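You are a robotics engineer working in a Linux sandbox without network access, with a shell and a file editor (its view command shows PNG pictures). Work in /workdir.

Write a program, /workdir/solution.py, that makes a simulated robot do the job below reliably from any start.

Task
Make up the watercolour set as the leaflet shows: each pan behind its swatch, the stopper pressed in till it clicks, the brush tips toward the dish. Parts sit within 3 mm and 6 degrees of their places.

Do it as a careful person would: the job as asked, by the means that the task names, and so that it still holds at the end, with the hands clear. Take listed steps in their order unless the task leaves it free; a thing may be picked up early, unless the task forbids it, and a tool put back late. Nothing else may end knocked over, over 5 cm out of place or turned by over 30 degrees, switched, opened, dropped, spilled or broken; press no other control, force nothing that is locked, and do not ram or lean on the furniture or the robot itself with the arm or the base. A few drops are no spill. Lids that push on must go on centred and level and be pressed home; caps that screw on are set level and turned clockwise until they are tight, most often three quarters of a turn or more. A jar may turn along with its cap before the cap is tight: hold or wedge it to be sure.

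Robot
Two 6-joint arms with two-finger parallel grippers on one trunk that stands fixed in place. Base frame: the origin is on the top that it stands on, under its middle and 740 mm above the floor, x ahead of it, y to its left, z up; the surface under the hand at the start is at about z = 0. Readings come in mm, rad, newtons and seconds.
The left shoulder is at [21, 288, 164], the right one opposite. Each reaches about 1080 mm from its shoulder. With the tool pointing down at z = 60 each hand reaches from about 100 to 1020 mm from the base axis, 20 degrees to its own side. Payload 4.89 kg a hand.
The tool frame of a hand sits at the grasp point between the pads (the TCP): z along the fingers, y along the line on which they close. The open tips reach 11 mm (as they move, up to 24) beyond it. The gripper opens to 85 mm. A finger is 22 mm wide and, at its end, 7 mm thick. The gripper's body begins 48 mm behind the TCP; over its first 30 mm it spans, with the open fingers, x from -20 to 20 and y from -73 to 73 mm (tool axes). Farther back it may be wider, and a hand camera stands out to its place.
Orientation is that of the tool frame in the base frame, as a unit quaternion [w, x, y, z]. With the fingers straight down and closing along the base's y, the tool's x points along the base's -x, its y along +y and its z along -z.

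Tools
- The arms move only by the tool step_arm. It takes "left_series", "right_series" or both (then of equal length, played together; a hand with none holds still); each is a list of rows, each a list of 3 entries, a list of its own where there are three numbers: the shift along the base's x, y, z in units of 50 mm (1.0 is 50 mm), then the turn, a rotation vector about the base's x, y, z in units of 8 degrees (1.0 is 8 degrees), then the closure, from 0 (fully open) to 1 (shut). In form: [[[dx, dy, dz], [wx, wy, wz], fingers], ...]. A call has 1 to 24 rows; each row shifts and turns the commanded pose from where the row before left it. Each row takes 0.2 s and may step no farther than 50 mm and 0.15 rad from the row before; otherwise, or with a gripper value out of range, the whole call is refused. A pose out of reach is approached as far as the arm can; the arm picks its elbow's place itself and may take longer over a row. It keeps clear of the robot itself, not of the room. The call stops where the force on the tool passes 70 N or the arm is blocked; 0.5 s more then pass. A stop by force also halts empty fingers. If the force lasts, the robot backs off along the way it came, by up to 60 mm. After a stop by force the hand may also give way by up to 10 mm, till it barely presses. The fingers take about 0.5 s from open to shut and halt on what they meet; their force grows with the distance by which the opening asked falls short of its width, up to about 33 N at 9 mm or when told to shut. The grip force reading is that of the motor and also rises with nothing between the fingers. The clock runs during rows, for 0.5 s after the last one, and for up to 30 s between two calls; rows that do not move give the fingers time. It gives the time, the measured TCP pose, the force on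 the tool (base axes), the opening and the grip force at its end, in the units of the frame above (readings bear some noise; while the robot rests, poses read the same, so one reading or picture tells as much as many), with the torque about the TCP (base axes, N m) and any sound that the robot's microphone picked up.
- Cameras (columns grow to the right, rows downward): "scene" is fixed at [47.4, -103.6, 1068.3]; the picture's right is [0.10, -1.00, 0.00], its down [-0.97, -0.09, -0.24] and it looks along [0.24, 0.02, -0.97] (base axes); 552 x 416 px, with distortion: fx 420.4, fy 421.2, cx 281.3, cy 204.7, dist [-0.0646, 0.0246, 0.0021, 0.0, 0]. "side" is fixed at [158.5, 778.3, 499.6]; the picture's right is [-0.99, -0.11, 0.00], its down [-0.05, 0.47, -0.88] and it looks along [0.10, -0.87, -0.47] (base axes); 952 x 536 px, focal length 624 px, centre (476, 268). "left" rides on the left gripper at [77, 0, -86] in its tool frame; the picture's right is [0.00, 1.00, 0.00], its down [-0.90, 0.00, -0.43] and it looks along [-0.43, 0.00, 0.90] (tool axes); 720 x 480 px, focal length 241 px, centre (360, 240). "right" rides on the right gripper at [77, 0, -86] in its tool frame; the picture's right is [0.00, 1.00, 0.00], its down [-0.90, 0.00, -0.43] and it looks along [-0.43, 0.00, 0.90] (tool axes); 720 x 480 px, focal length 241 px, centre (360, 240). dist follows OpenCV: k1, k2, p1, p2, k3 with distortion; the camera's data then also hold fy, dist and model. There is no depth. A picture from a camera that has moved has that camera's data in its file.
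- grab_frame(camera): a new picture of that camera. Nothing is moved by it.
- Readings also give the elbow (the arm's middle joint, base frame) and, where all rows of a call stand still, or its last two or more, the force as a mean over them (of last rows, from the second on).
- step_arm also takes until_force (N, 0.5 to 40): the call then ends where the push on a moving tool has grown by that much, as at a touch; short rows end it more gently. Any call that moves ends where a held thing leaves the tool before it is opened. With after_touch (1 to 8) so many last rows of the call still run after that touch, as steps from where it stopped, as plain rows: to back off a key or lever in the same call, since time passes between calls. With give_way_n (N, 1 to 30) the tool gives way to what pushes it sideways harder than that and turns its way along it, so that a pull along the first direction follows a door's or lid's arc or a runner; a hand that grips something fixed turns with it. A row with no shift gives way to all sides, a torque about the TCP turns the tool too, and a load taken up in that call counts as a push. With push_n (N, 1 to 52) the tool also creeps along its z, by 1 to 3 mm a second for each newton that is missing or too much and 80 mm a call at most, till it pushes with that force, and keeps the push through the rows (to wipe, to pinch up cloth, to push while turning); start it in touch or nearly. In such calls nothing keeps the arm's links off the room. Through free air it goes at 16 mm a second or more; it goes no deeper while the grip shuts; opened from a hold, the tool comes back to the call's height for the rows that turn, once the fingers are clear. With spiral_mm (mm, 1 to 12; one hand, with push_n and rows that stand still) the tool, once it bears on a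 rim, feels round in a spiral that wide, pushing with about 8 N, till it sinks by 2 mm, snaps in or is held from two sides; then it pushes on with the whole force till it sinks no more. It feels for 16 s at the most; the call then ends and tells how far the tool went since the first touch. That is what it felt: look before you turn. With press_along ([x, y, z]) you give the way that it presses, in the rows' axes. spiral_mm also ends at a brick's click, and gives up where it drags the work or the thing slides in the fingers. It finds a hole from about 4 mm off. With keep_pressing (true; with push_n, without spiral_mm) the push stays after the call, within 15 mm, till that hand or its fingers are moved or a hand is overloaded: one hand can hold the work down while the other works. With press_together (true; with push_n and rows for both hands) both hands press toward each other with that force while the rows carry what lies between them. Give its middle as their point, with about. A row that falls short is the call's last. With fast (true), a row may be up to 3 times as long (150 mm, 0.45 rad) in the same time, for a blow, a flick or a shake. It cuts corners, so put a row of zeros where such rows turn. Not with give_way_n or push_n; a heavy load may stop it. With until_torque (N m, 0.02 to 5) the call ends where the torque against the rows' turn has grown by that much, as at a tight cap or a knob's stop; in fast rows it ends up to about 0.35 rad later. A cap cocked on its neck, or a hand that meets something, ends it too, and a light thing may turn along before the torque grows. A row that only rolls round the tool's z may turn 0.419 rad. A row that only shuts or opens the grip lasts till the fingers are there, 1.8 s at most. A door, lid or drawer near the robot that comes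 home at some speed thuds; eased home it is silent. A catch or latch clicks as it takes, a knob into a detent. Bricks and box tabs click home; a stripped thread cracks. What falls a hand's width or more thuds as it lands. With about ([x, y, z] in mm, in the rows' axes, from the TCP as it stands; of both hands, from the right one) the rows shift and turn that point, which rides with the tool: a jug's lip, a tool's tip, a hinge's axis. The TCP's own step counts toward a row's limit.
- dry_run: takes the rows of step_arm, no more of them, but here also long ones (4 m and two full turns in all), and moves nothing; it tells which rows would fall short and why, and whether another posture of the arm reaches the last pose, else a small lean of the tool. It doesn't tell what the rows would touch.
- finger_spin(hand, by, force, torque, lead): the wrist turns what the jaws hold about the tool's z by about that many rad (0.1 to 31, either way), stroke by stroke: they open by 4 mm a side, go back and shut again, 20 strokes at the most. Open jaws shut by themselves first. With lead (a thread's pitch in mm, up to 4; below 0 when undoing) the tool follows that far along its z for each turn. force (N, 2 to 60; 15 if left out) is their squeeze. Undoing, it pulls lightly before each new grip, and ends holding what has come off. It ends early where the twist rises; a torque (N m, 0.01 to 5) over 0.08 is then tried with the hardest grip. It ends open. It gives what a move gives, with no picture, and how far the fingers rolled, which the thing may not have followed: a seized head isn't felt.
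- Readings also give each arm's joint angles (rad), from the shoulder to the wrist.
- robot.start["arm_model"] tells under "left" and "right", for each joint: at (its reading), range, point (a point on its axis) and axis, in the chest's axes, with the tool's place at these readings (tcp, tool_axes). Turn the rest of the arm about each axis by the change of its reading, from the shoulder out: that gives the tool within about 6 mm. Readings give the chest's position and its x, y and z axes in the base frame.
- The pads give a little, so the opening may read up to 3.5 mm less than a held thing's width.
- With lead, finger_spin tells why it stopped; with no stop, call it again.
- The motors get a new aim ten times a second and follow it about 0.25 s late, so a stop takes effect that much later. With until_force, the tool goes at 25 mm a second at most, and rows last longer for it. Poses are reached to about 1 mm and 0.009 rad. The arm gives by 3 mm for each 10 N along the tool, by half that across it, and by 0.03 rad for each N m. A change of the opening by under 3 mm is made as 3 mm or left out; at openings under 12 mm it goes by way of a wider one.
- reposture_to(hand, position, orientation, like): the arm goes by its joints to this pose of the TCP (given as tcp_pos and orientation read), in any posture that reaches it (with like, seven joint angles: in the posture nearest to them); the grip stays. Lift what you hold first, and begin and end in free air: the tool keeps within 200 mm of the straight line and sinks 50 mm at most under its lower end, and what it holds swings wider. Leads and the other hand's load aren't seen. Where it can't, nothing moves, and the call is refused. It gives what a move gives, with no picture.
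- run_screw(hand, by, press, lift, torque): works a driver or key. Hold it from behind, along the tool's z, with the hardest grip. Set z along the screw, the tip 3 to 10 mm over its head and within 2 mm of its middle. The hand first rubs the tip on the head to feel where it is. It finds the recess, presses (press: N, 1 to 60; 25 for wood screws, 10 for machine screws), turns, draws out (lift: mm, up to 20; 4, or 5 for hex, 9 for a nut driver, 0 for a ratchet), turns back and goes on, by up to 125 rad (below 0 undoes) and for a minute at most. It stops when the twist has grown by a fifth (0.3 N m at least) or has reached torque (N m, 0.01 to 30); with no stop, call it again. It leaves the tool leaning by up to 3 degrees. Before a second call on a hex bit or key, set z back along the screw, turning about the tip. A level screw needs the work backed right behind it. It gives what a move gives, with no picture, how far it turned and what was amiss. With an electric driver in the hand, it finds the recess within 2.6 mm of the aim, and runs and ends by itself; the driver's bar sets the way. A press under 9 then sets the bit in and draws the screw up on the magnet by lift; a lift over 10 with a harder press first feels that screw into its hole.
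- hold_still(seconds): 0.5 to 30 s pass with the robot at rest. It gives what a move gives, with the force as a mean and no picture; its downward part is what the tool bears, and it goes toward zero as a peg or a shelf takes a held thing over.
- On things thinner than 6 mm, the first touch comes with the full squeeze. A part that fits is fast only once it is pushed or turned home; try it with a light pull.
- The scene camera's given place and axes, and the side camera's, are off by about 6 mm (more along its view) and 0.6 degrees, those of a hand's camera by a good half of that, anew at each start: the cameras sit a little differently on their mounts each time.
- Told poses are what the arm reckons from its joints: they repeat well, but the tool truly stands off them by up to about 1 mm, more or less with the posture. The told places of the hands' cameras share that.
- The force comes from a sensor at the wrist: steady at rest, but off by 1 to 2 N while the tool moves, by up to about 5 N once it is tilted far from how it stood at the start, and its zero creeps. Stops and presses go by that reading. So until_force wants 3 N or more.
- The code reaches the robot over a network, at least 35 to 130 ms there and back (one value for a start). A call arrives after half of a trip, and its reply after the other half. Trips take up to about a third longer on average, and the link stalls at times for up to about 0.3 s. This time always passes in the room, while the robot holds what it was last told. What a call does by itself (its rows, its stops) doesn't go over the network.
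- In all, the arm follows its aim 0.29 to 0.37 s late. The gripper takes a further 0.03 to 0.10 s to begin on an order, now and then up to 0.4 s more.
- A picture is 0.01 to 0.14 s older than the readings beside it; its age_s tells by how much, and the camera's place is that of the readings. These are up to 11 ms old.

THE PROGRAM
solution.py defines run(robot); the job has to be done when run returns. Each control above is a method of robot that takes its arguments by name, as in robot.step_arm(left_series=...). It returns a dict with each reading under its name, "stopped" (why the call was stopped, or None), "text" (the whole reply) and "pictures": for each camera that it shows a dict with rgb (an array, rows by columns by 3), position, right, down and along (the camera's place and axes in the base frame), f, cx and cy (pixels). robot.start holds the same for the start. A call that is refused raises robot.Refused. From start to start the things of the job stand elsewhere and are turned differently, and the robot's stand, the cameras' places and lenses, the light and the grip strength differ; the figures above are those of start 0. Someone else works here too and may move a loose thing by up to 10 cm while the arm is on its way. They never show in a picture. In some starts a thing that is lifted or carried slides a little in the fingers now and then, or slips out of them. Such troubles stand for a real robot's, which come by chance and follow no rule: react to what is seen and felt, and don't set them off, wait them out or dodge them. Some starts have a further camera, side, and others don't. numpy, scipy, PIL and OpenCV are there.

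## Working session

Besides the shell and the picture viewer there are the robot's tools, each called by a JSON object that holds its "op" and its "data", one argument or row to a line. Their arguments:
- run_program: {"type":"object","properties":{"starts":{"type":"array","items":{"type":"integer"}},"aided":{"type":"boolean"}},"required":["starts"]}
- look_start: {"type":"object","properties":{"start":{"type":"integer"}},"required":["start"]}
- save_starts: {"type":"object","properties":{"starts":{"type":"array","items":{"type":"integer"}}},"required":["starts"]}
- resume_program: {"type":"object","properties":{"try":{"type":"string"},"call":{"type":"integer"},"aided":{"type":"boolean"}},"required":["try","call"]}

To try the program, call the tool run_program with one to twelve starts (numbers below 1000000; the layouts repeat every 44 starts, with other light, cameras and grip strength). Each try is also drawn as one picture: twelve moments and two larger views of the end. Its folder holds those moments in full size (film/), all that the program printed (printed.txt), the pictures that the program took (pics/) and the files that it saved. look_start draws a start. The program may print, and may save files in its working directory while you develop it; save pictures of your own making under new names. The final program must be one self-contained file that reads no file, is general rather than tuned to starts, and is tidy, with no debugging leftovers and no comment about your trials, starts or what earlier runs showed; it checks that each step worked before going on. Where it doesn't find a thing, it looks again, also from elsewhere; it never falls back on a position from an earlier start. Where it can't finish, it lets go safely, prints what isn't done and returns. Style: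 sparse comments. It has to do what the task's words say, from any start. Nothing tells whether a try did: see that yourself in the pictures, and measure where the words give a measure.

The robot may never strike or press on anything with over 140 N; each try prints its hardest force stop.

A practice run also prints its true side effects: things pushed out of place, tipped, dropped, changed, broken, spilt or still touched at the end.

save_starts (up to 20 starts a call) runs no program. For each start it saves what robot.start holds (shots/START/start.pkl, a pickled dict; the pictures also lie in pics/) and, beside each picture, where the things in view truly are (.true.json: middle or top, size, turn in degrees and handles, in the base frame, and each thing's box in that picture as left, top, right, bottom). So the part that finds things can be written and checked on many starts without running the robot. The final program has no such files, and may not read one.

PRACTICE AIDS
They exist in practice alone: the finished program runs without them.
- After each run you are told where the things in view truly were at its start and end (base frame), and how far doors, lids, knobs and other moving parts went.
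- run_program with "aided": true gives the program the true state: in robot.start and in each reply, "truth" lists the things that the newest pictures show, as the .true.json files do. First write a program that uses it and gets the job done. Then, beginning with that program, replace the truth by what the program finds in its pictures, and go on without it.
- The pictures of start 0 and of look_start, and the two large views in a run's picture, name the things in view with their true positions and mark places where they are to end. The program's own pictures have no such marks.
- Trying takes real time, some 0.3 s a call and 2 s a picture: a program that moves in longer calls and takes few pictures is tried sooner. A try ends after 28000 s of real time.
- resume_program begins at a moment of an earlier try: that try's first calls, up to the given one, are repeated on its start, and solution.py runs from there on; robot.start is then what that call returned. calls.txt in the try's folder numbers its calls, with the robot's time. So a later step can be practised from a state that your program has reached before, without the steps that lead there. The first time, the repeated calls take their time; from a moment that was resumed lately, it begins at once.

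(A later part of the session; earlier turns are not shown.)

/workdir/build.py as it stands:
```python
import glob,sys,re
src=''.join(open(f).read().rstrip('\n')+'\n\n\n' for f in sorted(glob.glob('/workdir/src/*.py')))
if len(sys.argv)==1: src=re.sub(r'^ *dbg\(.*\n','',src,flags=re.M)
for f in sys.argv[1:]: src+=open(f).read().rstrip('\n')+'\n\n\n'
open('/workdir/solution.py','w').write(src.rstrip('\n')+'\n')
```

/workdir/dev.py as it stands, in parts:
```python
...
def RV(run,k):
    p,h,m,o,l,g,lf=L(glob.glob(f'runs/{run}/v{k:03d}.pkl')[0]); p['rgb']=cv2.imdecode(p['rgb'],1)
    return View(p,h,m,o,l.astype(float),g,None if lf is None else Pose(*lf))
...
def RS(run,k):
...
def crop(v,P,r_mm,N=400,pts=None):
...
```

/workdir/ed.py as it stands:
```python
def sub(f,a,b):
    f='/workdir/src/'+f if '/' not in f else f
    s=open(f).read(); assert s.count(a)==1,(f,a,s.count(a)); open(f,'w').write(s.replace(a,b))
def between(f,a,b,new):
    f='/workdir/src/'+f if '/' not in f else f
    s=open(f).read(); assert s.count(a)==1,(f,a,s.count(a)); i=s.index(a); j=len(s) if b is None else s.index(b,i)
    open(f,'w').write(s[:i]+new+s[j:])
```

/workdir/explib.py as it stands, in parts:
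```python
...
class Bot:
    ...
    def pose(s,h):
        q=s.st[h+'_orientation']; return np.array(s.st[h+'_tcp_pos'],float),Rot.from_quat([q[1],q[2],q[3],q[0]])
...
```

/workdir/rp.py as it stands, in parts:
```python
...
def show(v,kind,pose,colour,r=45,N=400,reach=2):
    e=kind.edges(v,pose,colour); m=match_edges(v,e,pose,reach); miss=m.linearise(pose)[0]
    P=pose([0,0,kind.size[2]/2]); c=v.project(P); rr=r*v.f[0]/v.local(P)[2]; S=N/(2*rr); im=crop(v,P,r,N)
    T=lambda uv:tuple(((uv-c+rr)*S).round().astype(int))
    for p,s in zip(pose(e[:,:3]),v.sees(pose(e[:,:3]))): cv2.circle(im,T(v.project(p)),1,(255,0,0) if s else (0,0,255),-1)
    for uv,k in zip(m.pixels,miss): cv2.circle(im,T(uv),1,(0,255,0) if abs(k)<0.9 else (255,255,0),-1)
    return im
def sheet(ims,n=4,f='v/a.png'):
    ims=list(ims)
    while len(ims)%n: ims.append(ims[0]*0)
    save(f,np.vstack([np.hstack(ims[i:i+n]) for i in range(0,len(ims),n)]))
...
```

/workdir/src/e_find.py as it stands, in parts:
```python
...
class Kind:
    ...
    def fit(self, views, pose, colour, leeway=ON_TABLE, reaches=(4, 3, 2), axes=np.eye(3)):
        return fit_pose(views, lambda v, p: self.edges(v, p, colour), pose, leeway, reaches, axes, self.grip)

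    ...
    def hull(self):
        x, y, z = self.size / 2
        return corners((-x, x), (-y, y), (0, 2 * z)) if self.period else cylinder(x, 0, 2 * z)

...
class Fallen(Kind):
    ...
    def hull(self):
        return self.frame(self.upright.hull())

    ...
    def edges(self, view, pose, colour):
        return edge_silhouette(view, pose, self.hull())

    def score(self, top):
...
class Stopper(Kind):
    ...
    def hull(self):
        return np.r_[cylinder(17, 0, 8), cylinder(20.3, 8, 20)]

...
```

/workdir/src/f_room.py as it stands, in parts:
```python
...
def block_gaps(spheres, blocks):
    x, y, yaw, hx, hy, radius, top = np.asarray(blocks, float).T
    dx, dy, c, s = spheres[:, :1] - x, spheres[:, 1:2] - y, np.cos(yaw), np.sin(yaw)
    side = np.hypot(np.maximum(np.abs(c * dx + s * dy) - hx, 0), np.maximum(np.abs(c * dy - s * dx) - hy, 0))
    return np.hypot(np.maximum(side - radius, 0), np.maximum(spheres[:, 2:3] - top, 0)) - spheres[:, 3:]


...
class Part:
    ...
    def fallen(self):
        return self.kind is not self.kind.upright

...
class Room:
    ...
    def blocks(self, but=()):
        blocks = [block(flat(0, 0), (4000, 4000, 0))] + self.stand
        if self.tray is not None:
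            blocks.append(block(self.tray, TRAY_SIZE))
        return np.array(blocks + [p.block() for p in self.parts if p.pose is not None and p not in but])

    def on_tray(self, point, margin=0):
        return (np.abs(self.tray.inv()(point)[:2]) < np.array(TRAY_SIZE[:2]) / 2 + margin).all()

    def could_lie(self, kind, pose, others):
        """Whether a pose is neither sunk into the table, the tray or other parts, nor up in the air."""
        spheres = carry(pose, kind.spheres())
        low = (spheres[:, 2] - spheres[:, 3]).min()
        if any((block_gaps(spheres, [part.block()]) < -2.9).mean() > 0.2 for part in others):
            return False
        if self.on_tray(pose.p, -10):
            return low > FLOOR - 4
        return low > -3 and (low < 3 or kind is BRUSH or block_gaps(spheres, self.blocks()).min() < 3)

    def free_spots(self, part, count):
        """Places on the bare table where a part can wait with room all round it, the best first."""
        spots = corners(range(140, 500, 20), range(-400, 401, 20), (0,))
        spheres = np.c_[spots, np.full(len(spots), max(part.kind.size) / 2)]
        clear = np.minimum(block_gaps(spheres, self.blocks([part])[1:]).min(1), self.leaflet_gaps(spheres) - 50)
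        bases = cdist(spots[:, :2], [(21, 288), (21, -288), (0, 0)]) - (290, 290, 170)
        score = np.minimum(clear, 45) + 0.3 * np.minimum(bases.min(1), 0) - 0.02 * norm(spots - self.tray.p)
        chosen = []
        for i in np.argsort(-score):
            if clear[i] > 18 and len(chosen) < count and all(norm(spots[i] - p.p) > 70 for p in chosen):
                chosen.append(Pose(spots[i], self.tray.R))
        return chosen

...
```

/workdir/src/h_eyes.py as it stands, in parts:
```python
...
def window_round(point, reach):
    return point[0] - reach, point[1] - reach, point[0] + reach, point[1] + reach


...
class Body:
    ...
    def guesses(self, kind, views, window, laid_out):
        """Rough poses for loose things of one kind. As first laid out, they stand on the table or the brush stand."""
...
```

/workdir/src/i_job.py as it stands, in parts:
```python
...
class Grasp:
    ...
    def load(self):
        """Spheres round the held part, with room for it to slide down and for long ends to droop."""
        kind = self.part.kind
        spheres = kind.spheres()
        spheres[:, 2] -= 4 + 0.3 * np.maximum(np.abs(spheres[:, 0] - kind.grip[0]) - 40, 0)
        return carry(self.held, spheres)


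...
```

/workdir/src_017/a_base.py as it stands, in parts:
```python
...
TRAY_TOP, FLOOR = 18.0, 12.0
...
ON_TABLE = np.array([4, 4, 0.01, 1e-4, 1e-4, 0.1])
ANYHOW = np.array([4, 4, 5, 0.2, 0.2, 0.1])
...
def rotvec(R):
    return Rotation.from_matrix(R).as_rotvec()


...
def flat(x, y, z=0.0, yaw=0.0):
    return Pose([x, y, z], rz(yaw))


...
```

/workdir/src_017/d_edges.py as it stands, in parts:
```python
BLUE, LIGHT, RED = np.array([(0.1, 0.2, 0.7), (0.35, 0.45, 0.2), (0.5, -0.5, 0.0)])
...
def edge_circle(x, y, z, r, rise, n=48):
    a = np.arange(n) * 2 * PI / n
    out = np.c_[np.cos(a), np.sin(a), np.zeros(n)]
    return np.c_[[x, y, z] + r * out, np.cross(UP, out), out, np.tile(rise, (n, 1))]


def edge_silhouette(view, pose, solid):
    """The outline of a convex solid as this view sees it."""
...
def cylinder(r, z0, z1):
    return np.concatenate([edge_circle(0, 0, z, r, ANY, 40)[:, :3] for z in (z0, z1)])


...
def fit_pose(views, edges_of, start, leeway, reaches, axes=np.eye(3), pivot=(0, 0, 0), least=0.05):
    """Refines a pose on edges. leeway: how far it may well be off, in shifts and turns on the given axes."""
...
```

```bash
cd /workdir && cat xdbg.py xdrop.py dev.py rp.py u30.py u31.py t9.py ed.py
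```

```text
import pickle as _pk
np.set_printoptions(suppress=True,linewidth=200,precision=2)
_N=[0,0]
def dbg(*a):
    if a: print(*[round(float(x),2) if isinstance(x,(float,np.floating)) else x for x in a])
def _picture(self,links,leaflet):
    picture=self.robot.grab_frame(camera=self.hand)['pictures'][self.hand]
    op=self.opening+PAD_GIVE*(self.asked==0)
    view=View(picture,self.hand,self.mount,op,links,self.gain,leaflet)
    p=dict(picture); p['rgb']=cv2.imencode('.png',p['rgb'],[cv2.IMWRITE_PNG_COMPRESSION,1])[1]
    _pk.dump((p,self.hand,self.mount,op,links.astype(np.float32),self.gain,None if leaflet is None else (leaflet.p,leaflet.R)),open(f'v{_N[0]:03d}.pkl','wb'))
    print(f'[v{_N[0]}]',end=' '); _N[0]+=1
    self.gain=view.gain
    return view
Arm.picture=_picture
def _P(p): return None if p is None else (p.p,p.R)
def _snap(J):
    r=J.room
    _pk.dump(dict(start={k:v for k,v in J.arms[0].robot.start.items() if k!='pictures'},tray=_P(r.tray),leaflet=_P(r.leaflet),far=r.far,right=r.right,stand=r.stand,
      parts=[(_P(p.pose),p.placed,p.colour) for p in r.parts],lies=[([p.kind.upright]+p.kind.upright.fallen).index(p.kind) for p in r.parts],arms=[(a.q,_P(a.pose),a.opening,a.parked,a.mount,a.gain) for a in J.arms],active=J.arms.index(J.active)),open(f's{_N[1]:03d}.pkl','wb'))
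    print(f'[s{_N[1]}]',end=' '); _N[1]+=1
_plan=Job.plan
def _plan2(self,*a,**k):
    _snap(self); return _plan(self,*a,**k)
Job.plan=_plan2
_read=Arm.read
def _read2(self,reply):
    _read(self,reply); self.force=np.array(reply[self.hand+'_contact_force']); self.moment=np.array(reply[self.hand+'_moment'])
    for k in reply:
        if 'sound' in k or 'hear' in k: print('SOUND',k,reply[k])
    if reply['stopped'] and 'as much as was asked' not in reply['stopped']: print('STOP',reply['t'],self.pose.p,reply['stopped'][:200])
Arm.read=_read2
_run=run
def run(robot):
    try: _run(robot)
    finally: print('\n'+' '*2600+'\nend')
_carry=Job.carry_over
_dropped=set(); _rng=[]
def _carry2(self,grasp):
    arm,part=grasp.arm,grasp.part
    if not _rng: _rng.append(np.random.default_rng(int(abs(self.room.parts[0].pose.p[0])*1000)))
    rng=_rng[0]; first=part not in _dropped; _dropped.add(part)
    if not first or rng.random()>(0.3 if part.kind is PAN else 0.55): return _carry(self,grasp)
    hover=(grasp.goal@grasp.held.inv()).shifted(HOVER*UP)
    space=Space(self.room,arm,self.other(arm).body(),arm.opening,[part],grasp.load())
    legs=next(filter(arm.can_follow,space.routes(arm.pose,hover,arm.q)))
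    poses=[p for leg in legs for p in leg]; k=int(rng.integers(1,len(poses)))
    arm.reach(*poses[:k],step=36)
    arm.move(poses[k],opening=grasp.width+5,step=36,hold=2); arm.move(opening=0,hold=3)
    print('DROP',part.name,(arm.pose@grasp.held).p,'on tray' if self.room.on_tray(arm.pose.p) else '')
    raise Trouble('test drop')
Job.carry_over=_carry2
_search=Body.search
def _search2(self,part):
    _snap(self); lr=self.look_round
    def stop(): raise Lost('near search failed')
    self.look_round=stop
    try: _search(self,part)
    finally: del self.look_round
Body.search=_search2
import glob,pickle,sys,time
for f in sorted(glob.glob('/workdir/src/*.py')): exec(compile(open(f).read(),f,'exec'))
import geo
from mont import mont
np.set_printoptions(suppress=True,linewidth=200,precision=2)
def L(f): return pickle.load(open(f,'rb'))
def save(f,im): cv2.imwrite(f,np.clip(im,0,255).astype(np.uint8)[...,::-1] if im.ndim==3 else np.clip(im,0,255).astype(np.uint8))
RUNS={0:'runs/005_start0'}; RUNS.update({s:f'runs/006_start{s}' for s in (1,5,9,11,14,15,19,20,25,30)})
def survey_views(s):
    d=geo.load(s); ch={h:Chain(d['arm_model'][h],d['chest position'],d['chest axes']) for h in HANDS}; V=[]; gain={}
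    q={h:ch[h].inverse(Pose([380,400 if h=='left' else -380,330],pointing_down())) for h in HANDS}; park=dict(q)
    for k in range(12):
        h=HANDS[k//6]; p=L(f'{RUNS[s]}/s{k}.pkl'); v=View(p,h,np.zeros(6),85,MAST,gain.get(h)); gain[h]=v.gain
        qq=dict(park); qq[h]=q[h]=ch[h].inverse(v.tool); v.links=np.r_[ch['left'].links(qq['left']),ch['right'].links(qq['right']),MAST]; V.append(v)
    return V
def cal_views(s):
    V=survey_views(s); p,yaw,m=L('cal.pkl')[s]
    for v in V: v.set_mount(m[v.hand])
    return V,flat(p[0],p[1],0,yaw),m
def img_of(T): return np.clip(T.rgb*120,0,255).astype(np.uint8)[::-1].copy()
def dbg(*a): print(*[round(float(x),2) if isinstance(x,(float,np.floating)) else x for x in a])
def RV(run,k):
    p,h,m,o,l,g,lf=L(glob.glob(f'runs/{run}/v{k:03d}.pkl')[0]); p['rgb']=cv2.imdecode(p['rgb'],1)
    return View(p,h,m,o,l.astype(float),g,None if lf is None else Pose(*lf))
def vis(v): return (255*np.clip(v.img/2.1,0,1)**0.8).astype(np.uint8)
def RS(run,k):
    d=L(glob.glob(f'runs/{run}/s{k:03d}.pkl')[0]); P=lambda t:None if t is None else Pose(*t)
    class R: start=d['start']
    J=Job(R); r=J.room; r.tray,r.leaflet,r.far,r.right,r.stand=P(d['tray']),P(d['leaflet']),d['far'],d['right'],d['stand']
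    for p,(a,b,c) in zip(r.parts,d['parts']): p.pose,p.placed,p.colour,p.doubted=P(a),b,c,a is None
    for a,(q,pose,o,pk,m,g) in zip(J.arms,d['arms']): a.q,a.pose,a.aim,a.opening,a.parked,a.mount,a.gain=q,P(pose),P(pose),o,pk,m,g
    for p,k in zip(r.parts,d.get('lies',[])): p.kind=([p.kind]+p.kind.fallen)[k]
    J.active=J.arms[d['active']]
    return J
def crop(v,P,r_mm,N=400,pts=None):
    c=v.project(np.array(P,float)); r=r_mm*v.f[0]/v.local(np.array(P,float))[2]
    x0,y0=c[0]-r,c[1]-r; S=N/(2*r)
    M=np.array([[S,0,-S*x0],[0,S,-S*y0]])
    im=cv2.warpAffine(vis(v),M,(N,N),flags=cv2.INTER_CUBIC)
    if pts is not None:
        for p in v.project(pts): cv2.circle(im,tuple((M@np.r_[p,1]).round().astype(int)),1,(255,0,0),-1)
    return im
from dev import *
import re
def picks(pattern):
    """(run, snapshot, name, key, pre, held, [hover], seated)"""
    out=[]
    for d in sorted(glob.glob('runs/'+pattern)):
        cur=None
        for l in open(d+'/printed.txt'):
            v=re.findall(r'\[v(\d+)\]',l); s=re.findall(r'\[s(\d+)\]',l)
            t=re.sub(r'\[[vs]\d+\] ','',l).strip()
            if v: lastv=int(v[-1])
            if s: lasts=int(s[-1])
            if m:=re.match(r'plan (.*?) (\(.*?\)) ',t):
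                cur=dict(run=d[5:],snap=lasts,name=m[1],key=eval(m[2]),pre=None,held=None,hover=[],seated=None,ends=[]); out.append(cur)
            elif cur is None: continue
            elif t.startswith('pre '): cur['pre']=lastv
            elif t.startswith('held '): cur['held']=lastv
            elif t.startswith('hand '): cur['hover'].append(lastv)
            elif t.startswith('seated '): cur['seated']=lastv
            elif m:=re.match(r'down .*? end \[(.*?)\]',t): cur['ends'].append(np.array(m[1].split(),float))
    return out
def part_of(c):
    J=RS(c['run'],c['snap']); return J,[p for p in J.room.parts if p.name==c['name']][0]
def show(v,kind,pose,colour,r=45,N=400,reach=2):
    e=kind.edges(v,pose,colour); m=match_edges(v,e,pose,reach); miss=m.linearise(pose)[0]
    P=pose([0,0,kind.size[2]/2]); c=v.project(P); rr=r*v.f[0]/v.local(P)[2]; S=N/(2*rr); im=crop(v,P,r,N)
    T=lambda uv:tuple(((uv-c+rr)*S).round().astype(int))
    for p,s in zip(pose(e[:,:3]),v.sees(pose(e[:,:3]))): cv2.circle(im,T(v.project(p)),1,(255,0,0) if s else (0,0,255),-1)
    for uv,k in zip(m.pixels,miss): cv2.circle(im,T(uv),1,(0,255,0) if abs(k)<0.9 else (255,255,0),-1)
    return im
def sheet(ims,n=4,f='v/a.png'):
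    ims=list(ims)
    while len(ims)%n: ims.append(ims[0]*0)
    save(f,np.vstack([np.hstack(ims[i:i+n]) for i in range(0,len(ims),n)]))
def lab(im,s): cv2.putText(im,s,(5,18),0,0.55,(255,255,0),2); return im
from rp import *
C=[('44',11,(43,44,45),5,(442,19,8)),('46',10,(38,39,40),3,(507,103,8)),('46',12,(43,44,45),4,(499,138,16)),('48',18,(69,70,71),10,(339,122,26)),('48',23,(82,83,84),12,(206,-15,20)),('51',20,(73,74,75),11,(396,174,10)),('51',26,(90,91,92),14,(0,0,0)),('51',28,(95,96,97),15,(339,80,31)),('53',12,(50,51,52),7,(406,123,8)),('53',18,(72,73,74),12,(313,-397,20)),('55',10,(46,47,48),7,(314,82,26)),('48',16,(64,65,66),9,(0,0,0))]
ims=[]
for s,sn,ks,i,P in C:
    run='017_start'+s; J=RS(run,sn); part=J.room.parts[i]; V=[RV(run,k) for k in ks]; pt=part.pose.p
    for n in (2,3):
        part.doubted=True; t=time.time(); J.find_fallen(part,V[:n],window_round(pt,150))
        if not part.doubted: break
    print('  ',s,part.name,P,n,round(time.time()-t,1),'NONE' if part.doubted else '')
    if not part.doubted:
        v=nearest_views(V,part.pose.p+10*UP)[0]; im=crop(v,part.pose(part.kind.grip),45,260,np.r_[part.pose(part.kind.edges(v,part.pose,None)[:,:3]),(part.pose@part.kind.frame)(np.outer(np.arange(0,14),UP)+part.kind.upright.size[2]*UP)]); ims.append(im)
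sheet(ims,6)
from rp import *
for s,sn,ks,i,kk in [('51',26,(90,91,92),14,2),('48',16,(64,65,66),9,0)]:
    run='017_start'+s; J=RS(run,sn); part=J.room.parts[i]; V=[RV(run,k) for k in ks]; kind=([part.kind]+part.kind.fallen)[kk]
    w=window_round(part.pose.p,150); known=[p for p in J.room.parts if p.placed and p.kind is part.kind]
    for g in J.guesses(kind,V,w,False):
        near=nearest_views(V,g(kind.seen_at*UP)); c=mean_colour(near,g(kind.paint)); f=kind.fit(near,g,c,kind.leeway,(5,4,3,2),g.R)
        if kk or (f.support>0.5 and J.room.on_tray(g.p) and J.room.could_lie(kind,f.pose,known)): print(s,g.p,len(near),round(f.support,2),f.pose.p,round(np.degrees(f.pose.tilt)),J.room.could_lie(kind,f.pose,known))
    if kk: T=TopView(V,w,17,1); a=np.hstack([img_of(T),np.repeat((STOPPER.tint(T)*255).astype(np.uint8)[::-1,:,None],3,2)])
    else: b=np.hstack([crop(v,(380,80,35),50,301) for v in V])
save('v/a.png',np.hstack([a,b]))
exec(open('dev.py').read())
_d=dbg
for s in map(int,sys.argv[1:]):
    class R: start=geo.load(s)
    J=Job(R); Arm.can_follow=lambda s,l:True; J.use=lambda a,p=0:None; V=survey_views(s); J.look_round=lambda:V; dbg=lambda *a:None
    t=time.time(); J.survey(); print('START',s,round(time.time()-t,1),[p.name for p in J.room.parts if p.pose is None])
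    for a in J.arms: a.pose=a.parks[0]; a.q=a.chain.inverse(a.pose); a.parked=0
    out=[]
    for p in J.room.parts:
        if p.pose is None: continue
        t=time.time(); g=J.plan(p,[J.room.tray@p.place],set())
        if g is None: out.append(f'\n   !!{p.name} {p.pose.p[:2].round()} {np.degrees(p.pose.yaw):.0f} NONE ({time.time()-t:.1f}s)\n')
        else:
            out.append(f'{p.name.split()[0]}:{g.arm.hand[0]}'+(f' park{g.park}' if g.park else '')+(f' lean{np.degrees(g.lean):.0f}@{p.pose.p[:2].round()}' if g.lean else '')+(' X' if p.kind.period and abs(np.sin(g.turn))>.5 else '')+(' tight' if g.opening-p.kind.width(g.turn)<10 else '')+(f' ({time.time()-t:.1f}s)' if time.time()-t>1 else ''))
            J.active=g.arm; J.other(g.arm).parked=g.park; g.arm.parked=None
        p.placed=True; J.room.set_tray(J.room.tray)
    print(', '.join(out))
def sub(f,a,b):
    f='/workdir/src/'+f if '/' not in f else f
    s=open(f).read(); assert s.count(a)==1,(f,a,s.count(a)); open(f,'w').write(s.replace(a,b))
def between(f,a,b,new):
    f='/workdir/src/'+f if '/' not in f else f
    s=open(f).read(); assert s.count(a)==1,(f,a,s.count(a)); i=s.index(a); j=len(s) if b is None else s.index(b,i)
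    open(f,'w').write(s[:i]+new+s[j:])
```

```bash
cd /workdir && python build.py && grep -c "DROP\|dbg" solution.py; python u28.py 017 2>&1 | head -80; cat u28.py
```

```text
0
== 017_start44
   yellow pan [368, 58, 28]T (z12 t0 q1.0) OK 
   orange pan [369, 31, 51]T (z18 t0 q1.0) OK 
   red pan [382, 204, 50] (z-0 t0 q1.0) OK 
   blue pan [390, -37, 51]T v45s11:near search failed v125s39:near search failed v132s41:near search failed 
   brown pan [317, -24, 50]T (z26 t3 q0.92) OK 
   pot [354, -229, 50] (z0 t0 q0.89) OK 
   dish [254, -300, 50] (z0 t0 q0.97) OK 
   stopper [359, -166, 72]T (z0 t0 q0.96) OK 
   back brush [329, -88, 91]T (z21 t2 q0.79) v114s36:there is no way to gri v117s37:near search failed (z18 t0 q0.76) v128s40:near search failed (z21 t2 q0.8) ..v138s45:near search failed
== 017_start46
   yellow pan [382, 153, 50] (z-0 t0 q1.0) OK 
   orange pan [409, 88, 50]T (z19 t28 q0.92) OK 
   pink pan [442, 84, 50]T v40s10:near search failed v147s41:near search failed v159s47:near search failed 
   purple pan [441, 84, 50]T v45s12:near search failed v150s42:near search failed v162s48:near search failed 
   pot [402, -88, 29]T (z-0 t0 q0.97) OK 
   dish [222, -249, 50] (z0 t0 q0.88) OK 
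   left rest [257, 27, 50] (z-0 t10 q0.84) OK 
   right rest [311, -27, 50]T (z18 t0 q1.0) OK 
   back brush [317, 36, 46]T (z27 t9 q0.75) v114s36:there is no way to gri v117s37:near search failed (z28 t11 q0.82) v152s45:there is no way to gri v155s46:near search failed ..v167s52:near search failed
== 017_start48
   orange pan [370, 95, 50]T (z18 t0 q1.0) OK 
   teal pan [386, 272, 50] (z0 t0 q1.0) OK 
   beige pan [332, 176, 50] (z-0 t0 q1.0) OK 
   brown pan [366, 27, 50]T v66s16:near search failed (z25 t28 q0.9) (z25 t28 q0.92) (z25 t28 q0.9) v128s70:is not where it was v131s71:near search failed ..v165s114:near search failed
   grey pan [355, 45, 50]T v71s18:near search failed v134s72:near search failed v168s115:near search failed 
   black pan [385, 53, 62]T (z27 t1 q0.92) OK 
   pot [295, -32, 50]T v84s23:near search failed v137s73:near search failed v171s116:near search failed 
== 017_start51
   yellow pan [351, 147, 49] (z-0 t0 q1.0) OK 
   red pan [465, 150, 50] (z-0 t0 q1.0) OK 
   brown pan [383, 133, 50] (z0 t0 q1.0) OK 
   black pan [384, 115, 50]T v75s20:near search failed v106s30:near search failed v118s33:near search failed (z25 t16 q0.82) 
   pot [393, -146, 50] (z-0 t0 q0.95) OK 
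   stopper [403, -89, 74]T v92s26:near search failed v109s31:near search failed v121s34:near search failed 
   left rest [324, 75, 50]T v97s28:near search failed (z18 t0 q0.93) v112s32:near search failed v124s35:near search failed 
== 017_start53
   red pan [424, 26, 50]T (z27 t1 q0.92) OK 
   pink pan [400, 253, 50] (z0 t0 q1.0) OK 
   green pan [394, 68, 50]T v52s12:near search failed v123s46:near search failed v142s68:near search failed 
   pot [302, -323, 49] v74s18:near search failed v126s47:near search failed v145s69:near search failed 
   dish [264, -292, 50] (z0 t0 q0.99) OK 
   right rest [398, -127, 51]T (z18 t0 q1.0) OK 
   back brush [316, -15, 66]T (z18 t0 q0.81) v105s29:there is no way to gri (z18 t0 q0.86) v107s32:there is no way to gri (z18 t0 q0.92) v109s35:there is no way to gri ..v159s90:there is no way to gri
== 017_start55
   orange pan [195, 127, 50] (z-0 t0 q1.0) OK 
   green pan [318, 82, 50]T v48s10:near search failed v118s46:near search failed v136s68:near search failed 
   pot [281, -63, 50]T (z18 t0 q0.82) OK 
   dish [202, -224, 49] (z-0 t0 q0.96) OK 
   left rest [262, 56, 50]T (z18 t0 q1.0) OK 
   front brush [396, -133, 85]T (z12 t10 q0.92) v104s30:there is no way to gri (z12 t10 q0.92) v106s33:there is no way to gri (z12 t9 q0.92) v108s36:there is no way to gri ..v150s89:there is no way to gri
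import re,sys,glob
for d in sorted(glob.glob(f'runs/{sys.argv[1]}_start*')):
    print('==',d[5:]); cur=None; rec={}
    for l in open(d+'/printed.txt'):
        v=re.findall(r'\[v(\d+)\]',l); s=re.findall(r'\[s(\d+)\]',l)
        if v: lv=v[-1]
        if s: ls=s[-1]
        t=re.sub(r'\[[vs]\d+\] ','',l).strip()
        if m:=re.match(r'DROP (.*?) \[(.*?)\](.*)',t): rec[m[1]]=[f"{[round(float(x)) for x in m[2].split()]}{'T' if m[3].strip() else ''}"]
        for n,r in rec.items():
            if r[-1]=='OK': continue
            if t.startswith(n+':') and 'test drop' not in t: r.append(f'v{lv}s{ls}:'+t[len(n)+2:].replace(f'the {n} ','').replace(f' the {n}','')[:22])
            elif m:=re.match(rf'stock {n} \[(.*?)\] (\S+) (\S+) (\S+)',t): r.append(f"(z{float(m[1].split()[2]):.0f} t{float(m[3]):.0f} q{m[4]})")
            elif (m:=re.match(rf'seated {n} (\S+)',t)) and float(m[1])>.5: r.append('OK')
    for n,r in rec.items():
        r=[x for i,x in enumerate(r) if not i or x!=r[i-1]]
        print('  ',n,' '.join(r[:7]),'..'+r[-1] if len(r)>7 else '')
```

```bash
cd /workdir && time python u30.py 2>&1 | tail -40; time python t9.py 0 5 19
```

```text
fallen blue pan [20. 31. 15.] [443.79  19.06   1.09] 12.04 13.38 0.86 [0. 0.]
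   44 blue pan (442, 19, 8) 2 1.1 
fallen pink pan [20. 31. 15.] [505.62 102.35  -0.  ] 93.5 0.0 0.79 [0. 0.]
   46 pink pan (507, 103, 8) 2 1.0 
fallen purple pan [15. 20. 31.] [497.82 136.6   -0.  ] -15.94 0.0 0.98 [-0.32  0.  ]
   46 purple pan (499, 138, 16) 2 1.0 
fallen grey pan [20. 31. 15.] [338.11 122.63  18.  ] 129.23 0.0 0.94 [0. 0.]
   48 grey pan (339, 122, 26) 2 1.0 
fallen pot [42. 40. 40.] [204.46  -7.85   0.  ] 179.84 0.0 0.97 [-0.29  0.  ]
   48 pot (206, -15, 20) 2 0.9 
fallen black pan [15. 31. 20.] [395.11 175.45   0.  ] 50.06 0.0 0.92 [0. 0.]
   51 black pan (396, 174, 10) 2 1.1 
   51 stopper (0, 0, 0) 3 0.7 NONE
fallen left rest [24. 62. 14.] [340.19  81.04  24.17] 64.71 14.74 0.81 [ 0.   -0.44]
   51 left rest (339, 80, 31) 2 1.1 
fallen green pan [20. 31. 15.] [405.62 123.95  -0.  ] 74.29 0.0 0.82 [0. 0.]
   53 green pan (406, 123, 8) 2 1.1 
fallen pot [42. 40. 40.] [ 312.39 -396.76    0.  ] -47.92 0.0 1.0 [-0.23  0.  ]
   53 pot (313, -397, 20) 2 0.8 
fallen green pan [20. 31. 15.] [316.19  73.73  17.37] -6.32 19.56 0.92 [0. 0.]
   55 green pan (314, 82, 26) 2 1.1 
   48 brown pan (0, 0, 0) 3 1.1 NONE
START 0 10.9 []
yellow:l lean-12@[303. 109.], orange:l, red:l, pink:l lean-12@[309. 329.], purple:l, blue:l, teal:l, green:l, beige:l, brown:r, grey:r lean-12@[110.  35.], black:l, pot:l lean12@[ 250. -462.] (1.6s), dish:l, stopper:r, left:r X, right:r lean-12@[  99. -148.] X, back:r, front:r
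START 5 10.9 []
yellow:l, orange:l, red:l, pink:l, purple:l lean-12@[249. 277.], blue:r park1 lean12@[124. 324.], teal:l, green:l, beige:r, brown:l, grey:l, black:r, pot:l, dish:l park1, stopper:r, left:r X, right:r X, back:r, front:r
START 19 11.8 []
yellow:l, orange:l lean-12@[158. 236.], red:l, pink:r park1, purple:l, blue:l lean12@[294. 389.], teal:l lean-12@[282. 315.], green:l, beige:r, brown:l, grey:l, black:l, pot:l, dish:l park1, stopper:r, left:r X, right:l park1 lean12@[  72. -303.], back:r, front:r
real	0m15.379s
user	0m16.846s
sys	0m1.433s

real	0m47.270s
user	0m58.763s
sys	0m2.358s
```

```bash
cd /workdir && cat > u32.py <<'E'
from rp import *
C=[('44',11,(43,44),5,2,(442,19,0)),('46',10,(38,39),3,2,(507,103,0)),('53',12,(50,51),7,2,(406,123,0)),('55',10,(46,47),7,2,(314,82,18)),('51',26,(90,91),14,1,(399,-168,0))]
ims=[]
for s,sn,ks,i,kk,P in C:
    run='017_start'+s; J=RS(run,sn); part=J.room.parts[i]; V=[RV(run,k) for k in ks]; kind=part.kind.fallen[kk]
    gs=[g for g in J.guesses(kind,V,window_round(P,20),False) if g.p[2]==P[2]]
    f=max((kind.fit(V,g,None) for g in gs),key=lambda f:f.support)
    print(s,f.support,f.pose.p)
    ims+=[show(v,kind,f.pose,None,32,330) for v in V]
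sheet(ims,4)
E
python u32.py
```

```text
44 0.86 [441.08  18.69  -0.  ]
46 0.7884615384615384 [505.62 102.35  -0.  ]
53 0.8173076923076923 [405.62 123.96  -0.  ]
55 0.7065217391304348 [315.93  76.13  18.  ]
51 0.45535714285714285 [ 398.58 -166.97   -0.  ]
```

View /workdir/v/a.png

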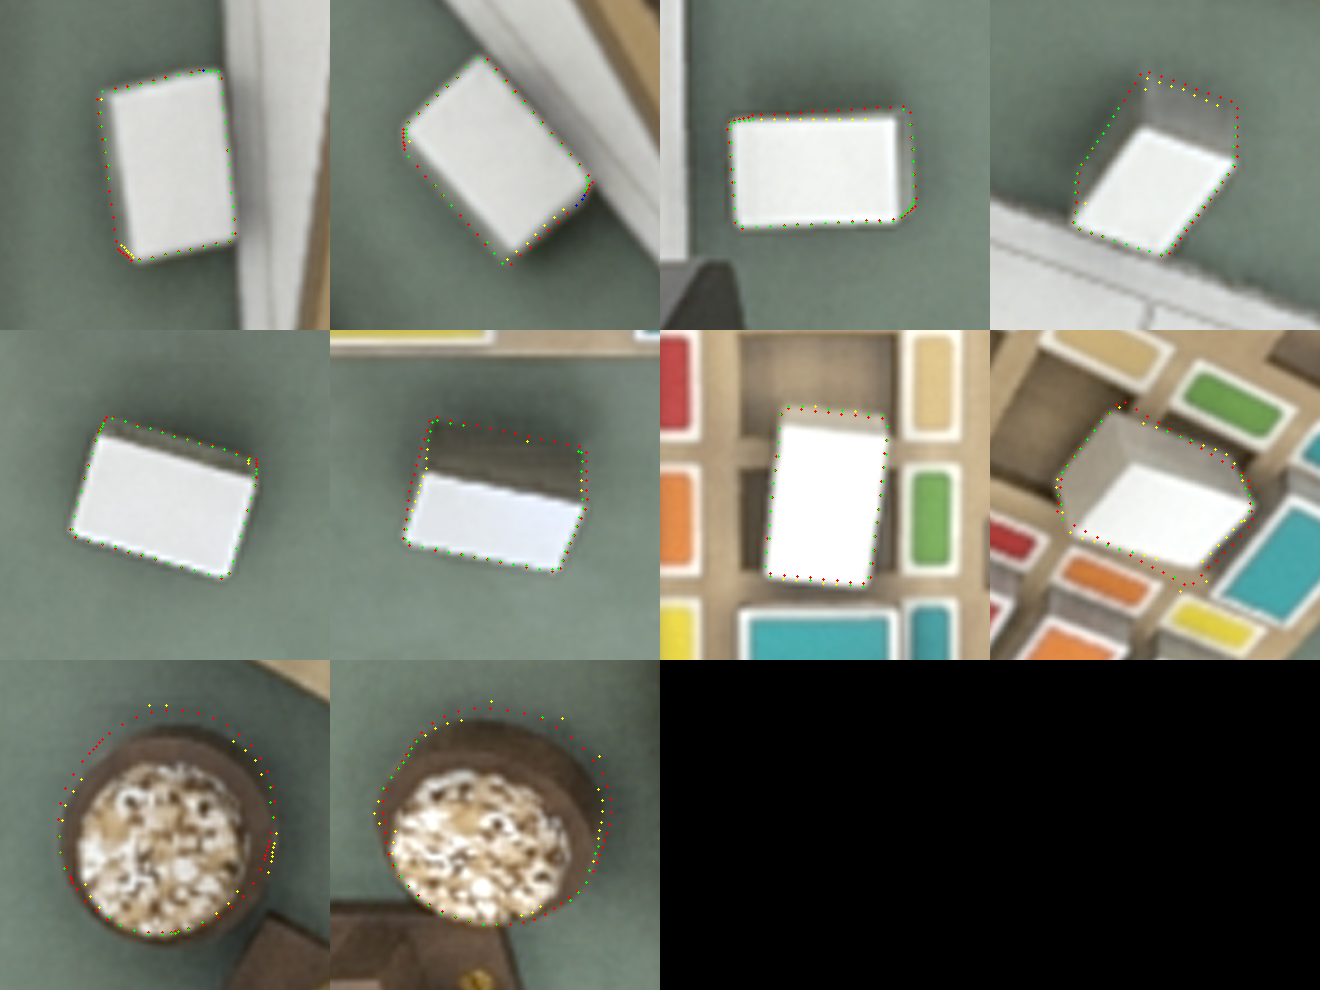

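```bash
cd /workdir && python - <<'E'
from ed import *
sub('e_find.py','''        return edge_silhouette(view, pose, self.hull())
''','''        hull = self.hull()
        top = hull[hull[:, 2] > hull[:, 2].max() - 0.01]
        return np.concatenate([edge_silhouette(view, pose, solid) for solid in (hull, top) if len(solid) > 3])
''')
E
python u32.py; python u30.py
```

```text
44 0.850828729281768 [440.99  18.66   0.  ]
46 0.8586956521739131 [505.54 102.33  -0.  ]
53 0.907608695652174 [405.65 123.93  -0.  ]
55 0.48255813953488375 [316.08  77.49  18.  ]
51 0.4739583333333333 [ 397.88 -166.78    0.  ]
fallen blue pan [20. 31. 15.] [444.02  19.03  -0.2 ] 11.8 12.27 0.86 [0. 0.]
   44 blue pan (442, 19, 8) 2 1.2 
fallen pink pan [20. 31. 15.] [505.54 102.33  -0.  ] 92.6 0.0 0.86 [0. 0.]
   46 pink pan (507, 103, 8) 2 1.2 
fallen purple pan [15. 20. 31.] [497.65 136.59  -0.  ] -14.83 0.0 0.97 [-0.32  0.  ]
   46 purple pan (499, 138, 16) 2 1.4 
fallen grey pan [20. 31. 15.] [338.01 122.75  18.  ] 129.74 0.0 0.97 [0. 0.]
   48 grey pan (339, 122, 26) 2 1.2 
fallen pot [42. 40. 40.] [204.46  -7.85   0.  ] 179.84 0.0 0.97 [-0.29  0.  ]
   48 pot (206, -15, 20) 2 1.1 
fallen black pan [15. 31. 20.] [395.25 175.3    0.  ] 49.99 0.0 0.98 [0. 0.]
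   51 black pan (396, 174, 10) 2 1.1 
   51 stopper (0, 0, 0) 3 0.9 NONE
fallen left rest [24. 62. 14.] [339.95  80.25  24.54] 64.51 13.33 0.81 [ 0.   -0.44]
   51 left rest (339, 80, 31) 2 1.3 
fallen green pan [20. 31. 15.] [405.65 123.92  -0.  ] 74.07 0.0 0.9 [0. 0.]
   53 green pan (406, 123, 8) 2 1.6 
fallen pot [42. 40. 40.] [ 312.39 -396.76    0.  ] -47.92 0.0 1.0 [-0.23  0.  ]
   53 pot (313, -397, 20) 2 1.0 
fallen green pan [20. 31. 15.] [316.19  73.71  17.18] -6.26 19.14 0.92 [0. 0.]
   55 green pan (314, 82, 26) 2 1.1 
   48 brown pan (0, 0, 0) 3 1.0 NONE
```

View /workdir/v/a.png

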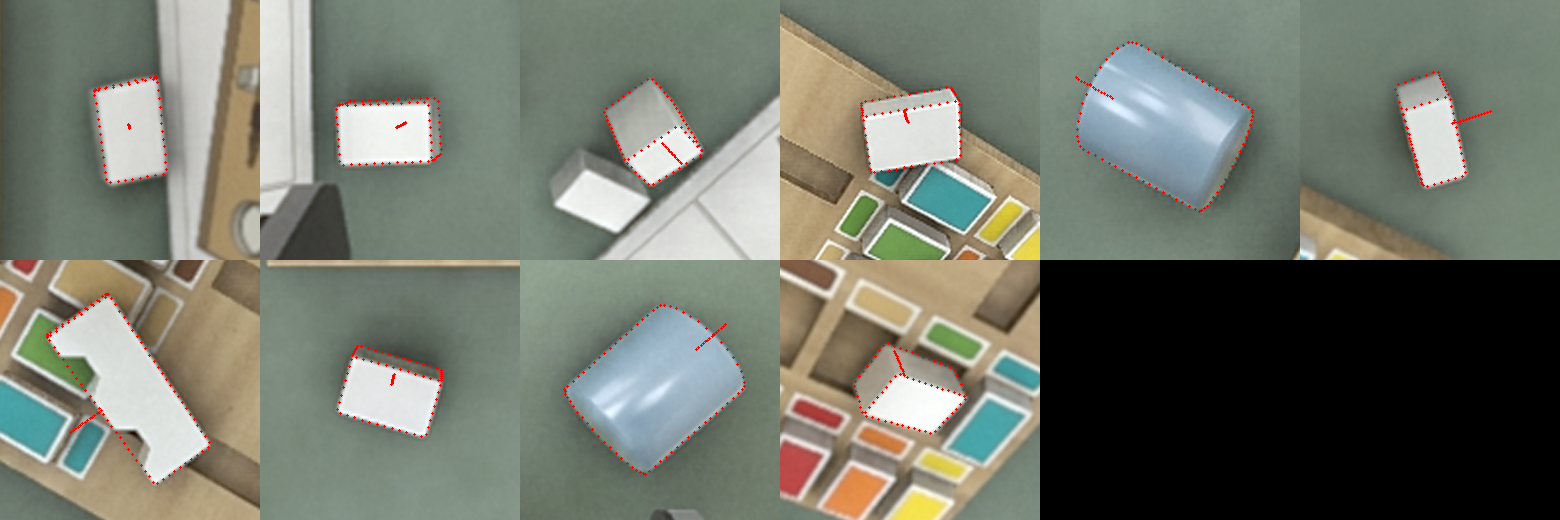

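```bash
cd /workdir && cat > u33.py <<'E'
from rp import *
run='017_start51'; J=RS(run,26); part=J.room.parts[14]; V=[RV(run,k) for k in (90,91,92)]; kind=part.kind.fallen[1]
g=flat(399,-168,0)
f=kind.fit(V,g,None,kind.leeway,(5,4,3,2)); print(f.support,f.pose.p,np.degrees(rotvec(f.pose.R)))
e=edge_circle(0,0,0,17,-LIGHT)
for r in (15,16,17):
    e=edge_circle(0,0,0,r,-LIGHT); f2=fit_pose(V,lambda v,p:e,flat(399,-168,20),ANYHOW,(5,4,3,2)); print(r,f2.support,f2.pose.p,np.degrees(rotvec(f2.pose.R)))
ims=[show(v,kind,f.pose,None,32,400) for v in V]+[crop(v,(399,-168,10),70,400) for v in V]
sheet(ims,3)
E
python u33.py
```

```text
0.7083333333333334 [ 401.11 -169.82   -2.91] [-5.5  -4.56 -1.81]
15 0.7361111111111112 [ 399.42 -168.38   19.32] [-2.38 -6.2  -0.02]
16 0.8194444444444444 [ 399.42 -168.96   17.07] [ -1.12 -13.68  -3.69]
17 0.8958333333333334 [ 400.05 -168.55   16.16] [ -7.19 -10.81   6.52]
```

View /workdir/v/a.png

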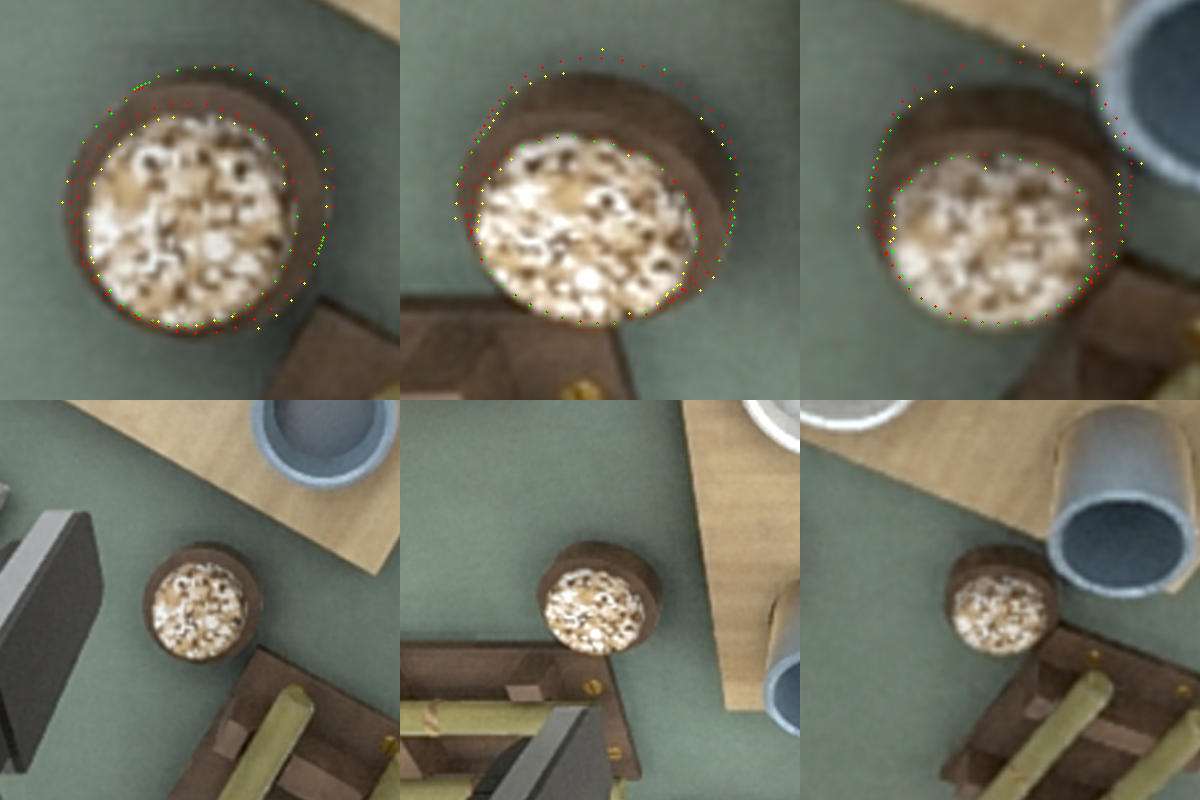

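```bash
cd /workdir && python - <<'E'
import json,glob
f=sorted(glob.glob('shots/0/pics/*.true.json')+glob.glob('shots/0/*.true.json'))
print(f)
for g in f:
    d=json.load(open(g))
    for t in (d if isinstance(d,list) else d.get('things',d)):
        if 'stop' in json.dumps(t) or 'pot' in json.dumps(t): print(t)
    break
E
cat > u33.py <<'E'
from rp import *
run='017_start51'; J=RS(run,26); part=J.room.parts[14]; V=[RV(run,k) for k in (90,91,92)]
for H in (16,17,18,19,20):
  for r in (15,15.5,16,16.5,17):
    e=edge_circle(0,0,H,r,-LIGHT); f2=fit_pose(V,lambda v,p:e,flat(399,-168,0),ON_TABLE,(5,4,3,2)); print(H,r,round(f2.support,2),f2.pose.p[:2],end=' | ')
  print()
for z0 in (0,1,2,3):
  for r in (19.5,20,20.5,21):
    s=cylinder(r,z0,12); f2=fit_pose(V,lambda v,p:edge_silhouette(v,p,s),flat(399.4,-168.4,0),ON_TABLE,(3,2)); print(z0,r,round(f2.support,2),f2.pose.p[:2],end=' | ')
  print()
E
python u33.py
```

```text
['shots/0/pics/000_left.true.json', 'shots/0/pics/000_right.true.json', 'shots/0/pics/000_scene.true.json', 'shots/0/pics/000_side.true.json']
{'name': 'water pot', 'centre': [250.0, -463.0, 21.0], 'size': [40.0, 40.0, 42.0], 'yaw': 8.0, 'tilt': 0, 'foot_top_z': [0.0, 42.0]}
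16 15 0.47 [ 399.72 -170.34] | 16 15.5 0.57 [ 400.65 -169.89] | 16 16 0.67 [ 400.51 -169.05] | 16 16.5 0.7 [ 400.31 -168.85] | 16 17 0.67 [ 400.05 -168.73] | 
17 15 0.62 [ 400.73 -170.53] | 17 15.5 0.62 [ 400.58 -169.53] | 17 16 0.72 [ 400.42 -168.82] | 17 16.5 0.67 [ 400.22 -168.48] | 17 17 0.63 [ 399.81 -168.34] | 
18 15 0.67 [ 400.7  -169.97] | 18 15.5 0.69 [ 400.47 -169.01] | 18 16 0.74 [ 400.31 -168.45] | 18 16.5 0.73 [ 400.18 -168.01] | 18 17 0.6 [ 399.45 -167.87] | 
19 15 0.77 [ 400.77 -169.2 ] | 19 15.5 0.67 [ 400.2  -168.54] | 19 16 0.72 [ 400.2  -167.96] | 19 16.5 0.69 [ 399.84 -167.52] | 19 17 0.6 [ 399.21 -167.34] | 
20 15 0.83 [ 400.6  -168.92] | 20 15.5 0.67 [ 400.   -168.03] | 20 16 0.7 [ 399.97 -167.43] | 20 16.5 0.67 [ 399.73 -166.98] | 20 17 0.62 [ 398.92 -166.79] | 
0 19.5 0.75 [ 400.04 -168.44] | 0 20 0.76 [ 400.48 -168.87] | 0 20.5 0.77 [ 400.7  -169.07] | 0 21 0.81 [ 400.65 -169.14] | 
1 19.5 0.76 [ 399.71 -168.16] | 1 20 0.75 [ 400.19 -168.53] | 1 20.5 0.76 [ 400.47 -168.83] | 1 21 0.81 [ 400.47 -168.96] | 
2 19.5 0.74 [ 399.41 -167.88] | 2 20 0.76 [ 399.94 -168.17] | 2 20.5 0.76 [ 400.28 -168.58] | 2 21 0.79 [ 400.32 -168.73] | 
3 19.5 0.71 [ 399.2 -167.6] | 3 20 0.74 [ 399.65 -167.82] | 3 20.5 0.76 [ 400.03 -168.32] | 3 21 0.74 [ 400.24 -168.54] | 
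```

```bash
cd /workdir && python - <<'E'
from ed import *
sub('e_find.py','np.r_[cylinder(17, 0, 8), cylinder(20.3, 8, 20)]','np.r_[cylinder(15, 0, 8), cylinder(20.7, 8, 20)]')
between('f_room.py','''        if self.on_tray(pose.p, -10):
            return low > FLOOR - 4''','''
    def free_spots''','''        if self.on_tray(pose.p, -10):
            return low > FLOOR - 4
        leans_on_something = block_gaps(spheres, self.blocks([*others, *self.doubted])[1:]).min() < 3
        return low > -3 and (low < 3 and pose.tilt < 0.1 or kind is BRUSH or leans_on_something)
''')
sub('f_room.py','self.blocks([*others, *self.doubted])[1:]','self.blocks([p for p in self.parts if p.doubted])[1:]')
E
python u30.py
```

```text
fallen blue pan [20. 31. 15.] [440.99  18.66   0.  ] 11.88 0.0 0.85 [0. 0.]
   44 blue pan (442, 19, 8) 2 1.1 
fallen pink pan [20. 31. 15.] [505.54 102.33  -0.  ] 92.6 0.0 0.86 [0. 0.]
   46 pink pan (507, 103, 8) 2 1.0 
fallen purple pan [15. 20. 31.] [497.65 136.59  -0.  ] -14.83 0.0 0.97 [-0.32  0.  ]
   46 purple pan (499, 138, 16) 2 1.2 
fallen grey pan [20. 31. 15.] [338.01 122.75  18.  ] 129.74 0.0 0.97 [0. 0.]
   48 grey pan (339, 122, 26) 2 1.0 
fallen pot [42. 40. 40.] [204.46  -7.85   0.  ] 179.84 0.0 0.97 [-0.29  0.  ]
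   48 pot (206, -15, 20) 2 0.8 
fallen black pan [15. 31. 20.] [395.25 175.3    0.  ] 49.99 0.0 0.98 [0. 0.]
   51 black pan (396, 174, 10) 2 1.0 
fallen stopper [40. 40. 20.] [ 400.66 -168.93    0.  ] -8.74 0.0 0.85 [0. 0.]
   51 stopper (0, 0, 0) 2 0.9 
fallen left rest [24. 62. 14.] [339.95  80.25  24.54] 64.51 13.33 0.81 [ 0.   -0.44]
   51 left rest (339, 80, 31) 2 1.1 
fallen green pan [20. 31. 15.] [405.65 123.92  -0.  ] 74.07 0.0 0.9 [0. 0.]
   53 green pan (406, 123, 8) 2 1.3 
fallen pot [42. 40. 40.] [ 312.39 -396.76    0.  ] -47.92 0.0 1.0 [-0.23  0.  ]
   53 pot (313, -397, 20) 2 0.9 
fallen green pan [20. 31. 15.] [316.19  73.71  17.18] -6.26 19.14 0.92 [0. 0.]
   55 green pan (314, 82, 26) 2 1.1 
   48 brown pan (0, 0, 0) 3 1.2 NONE
```

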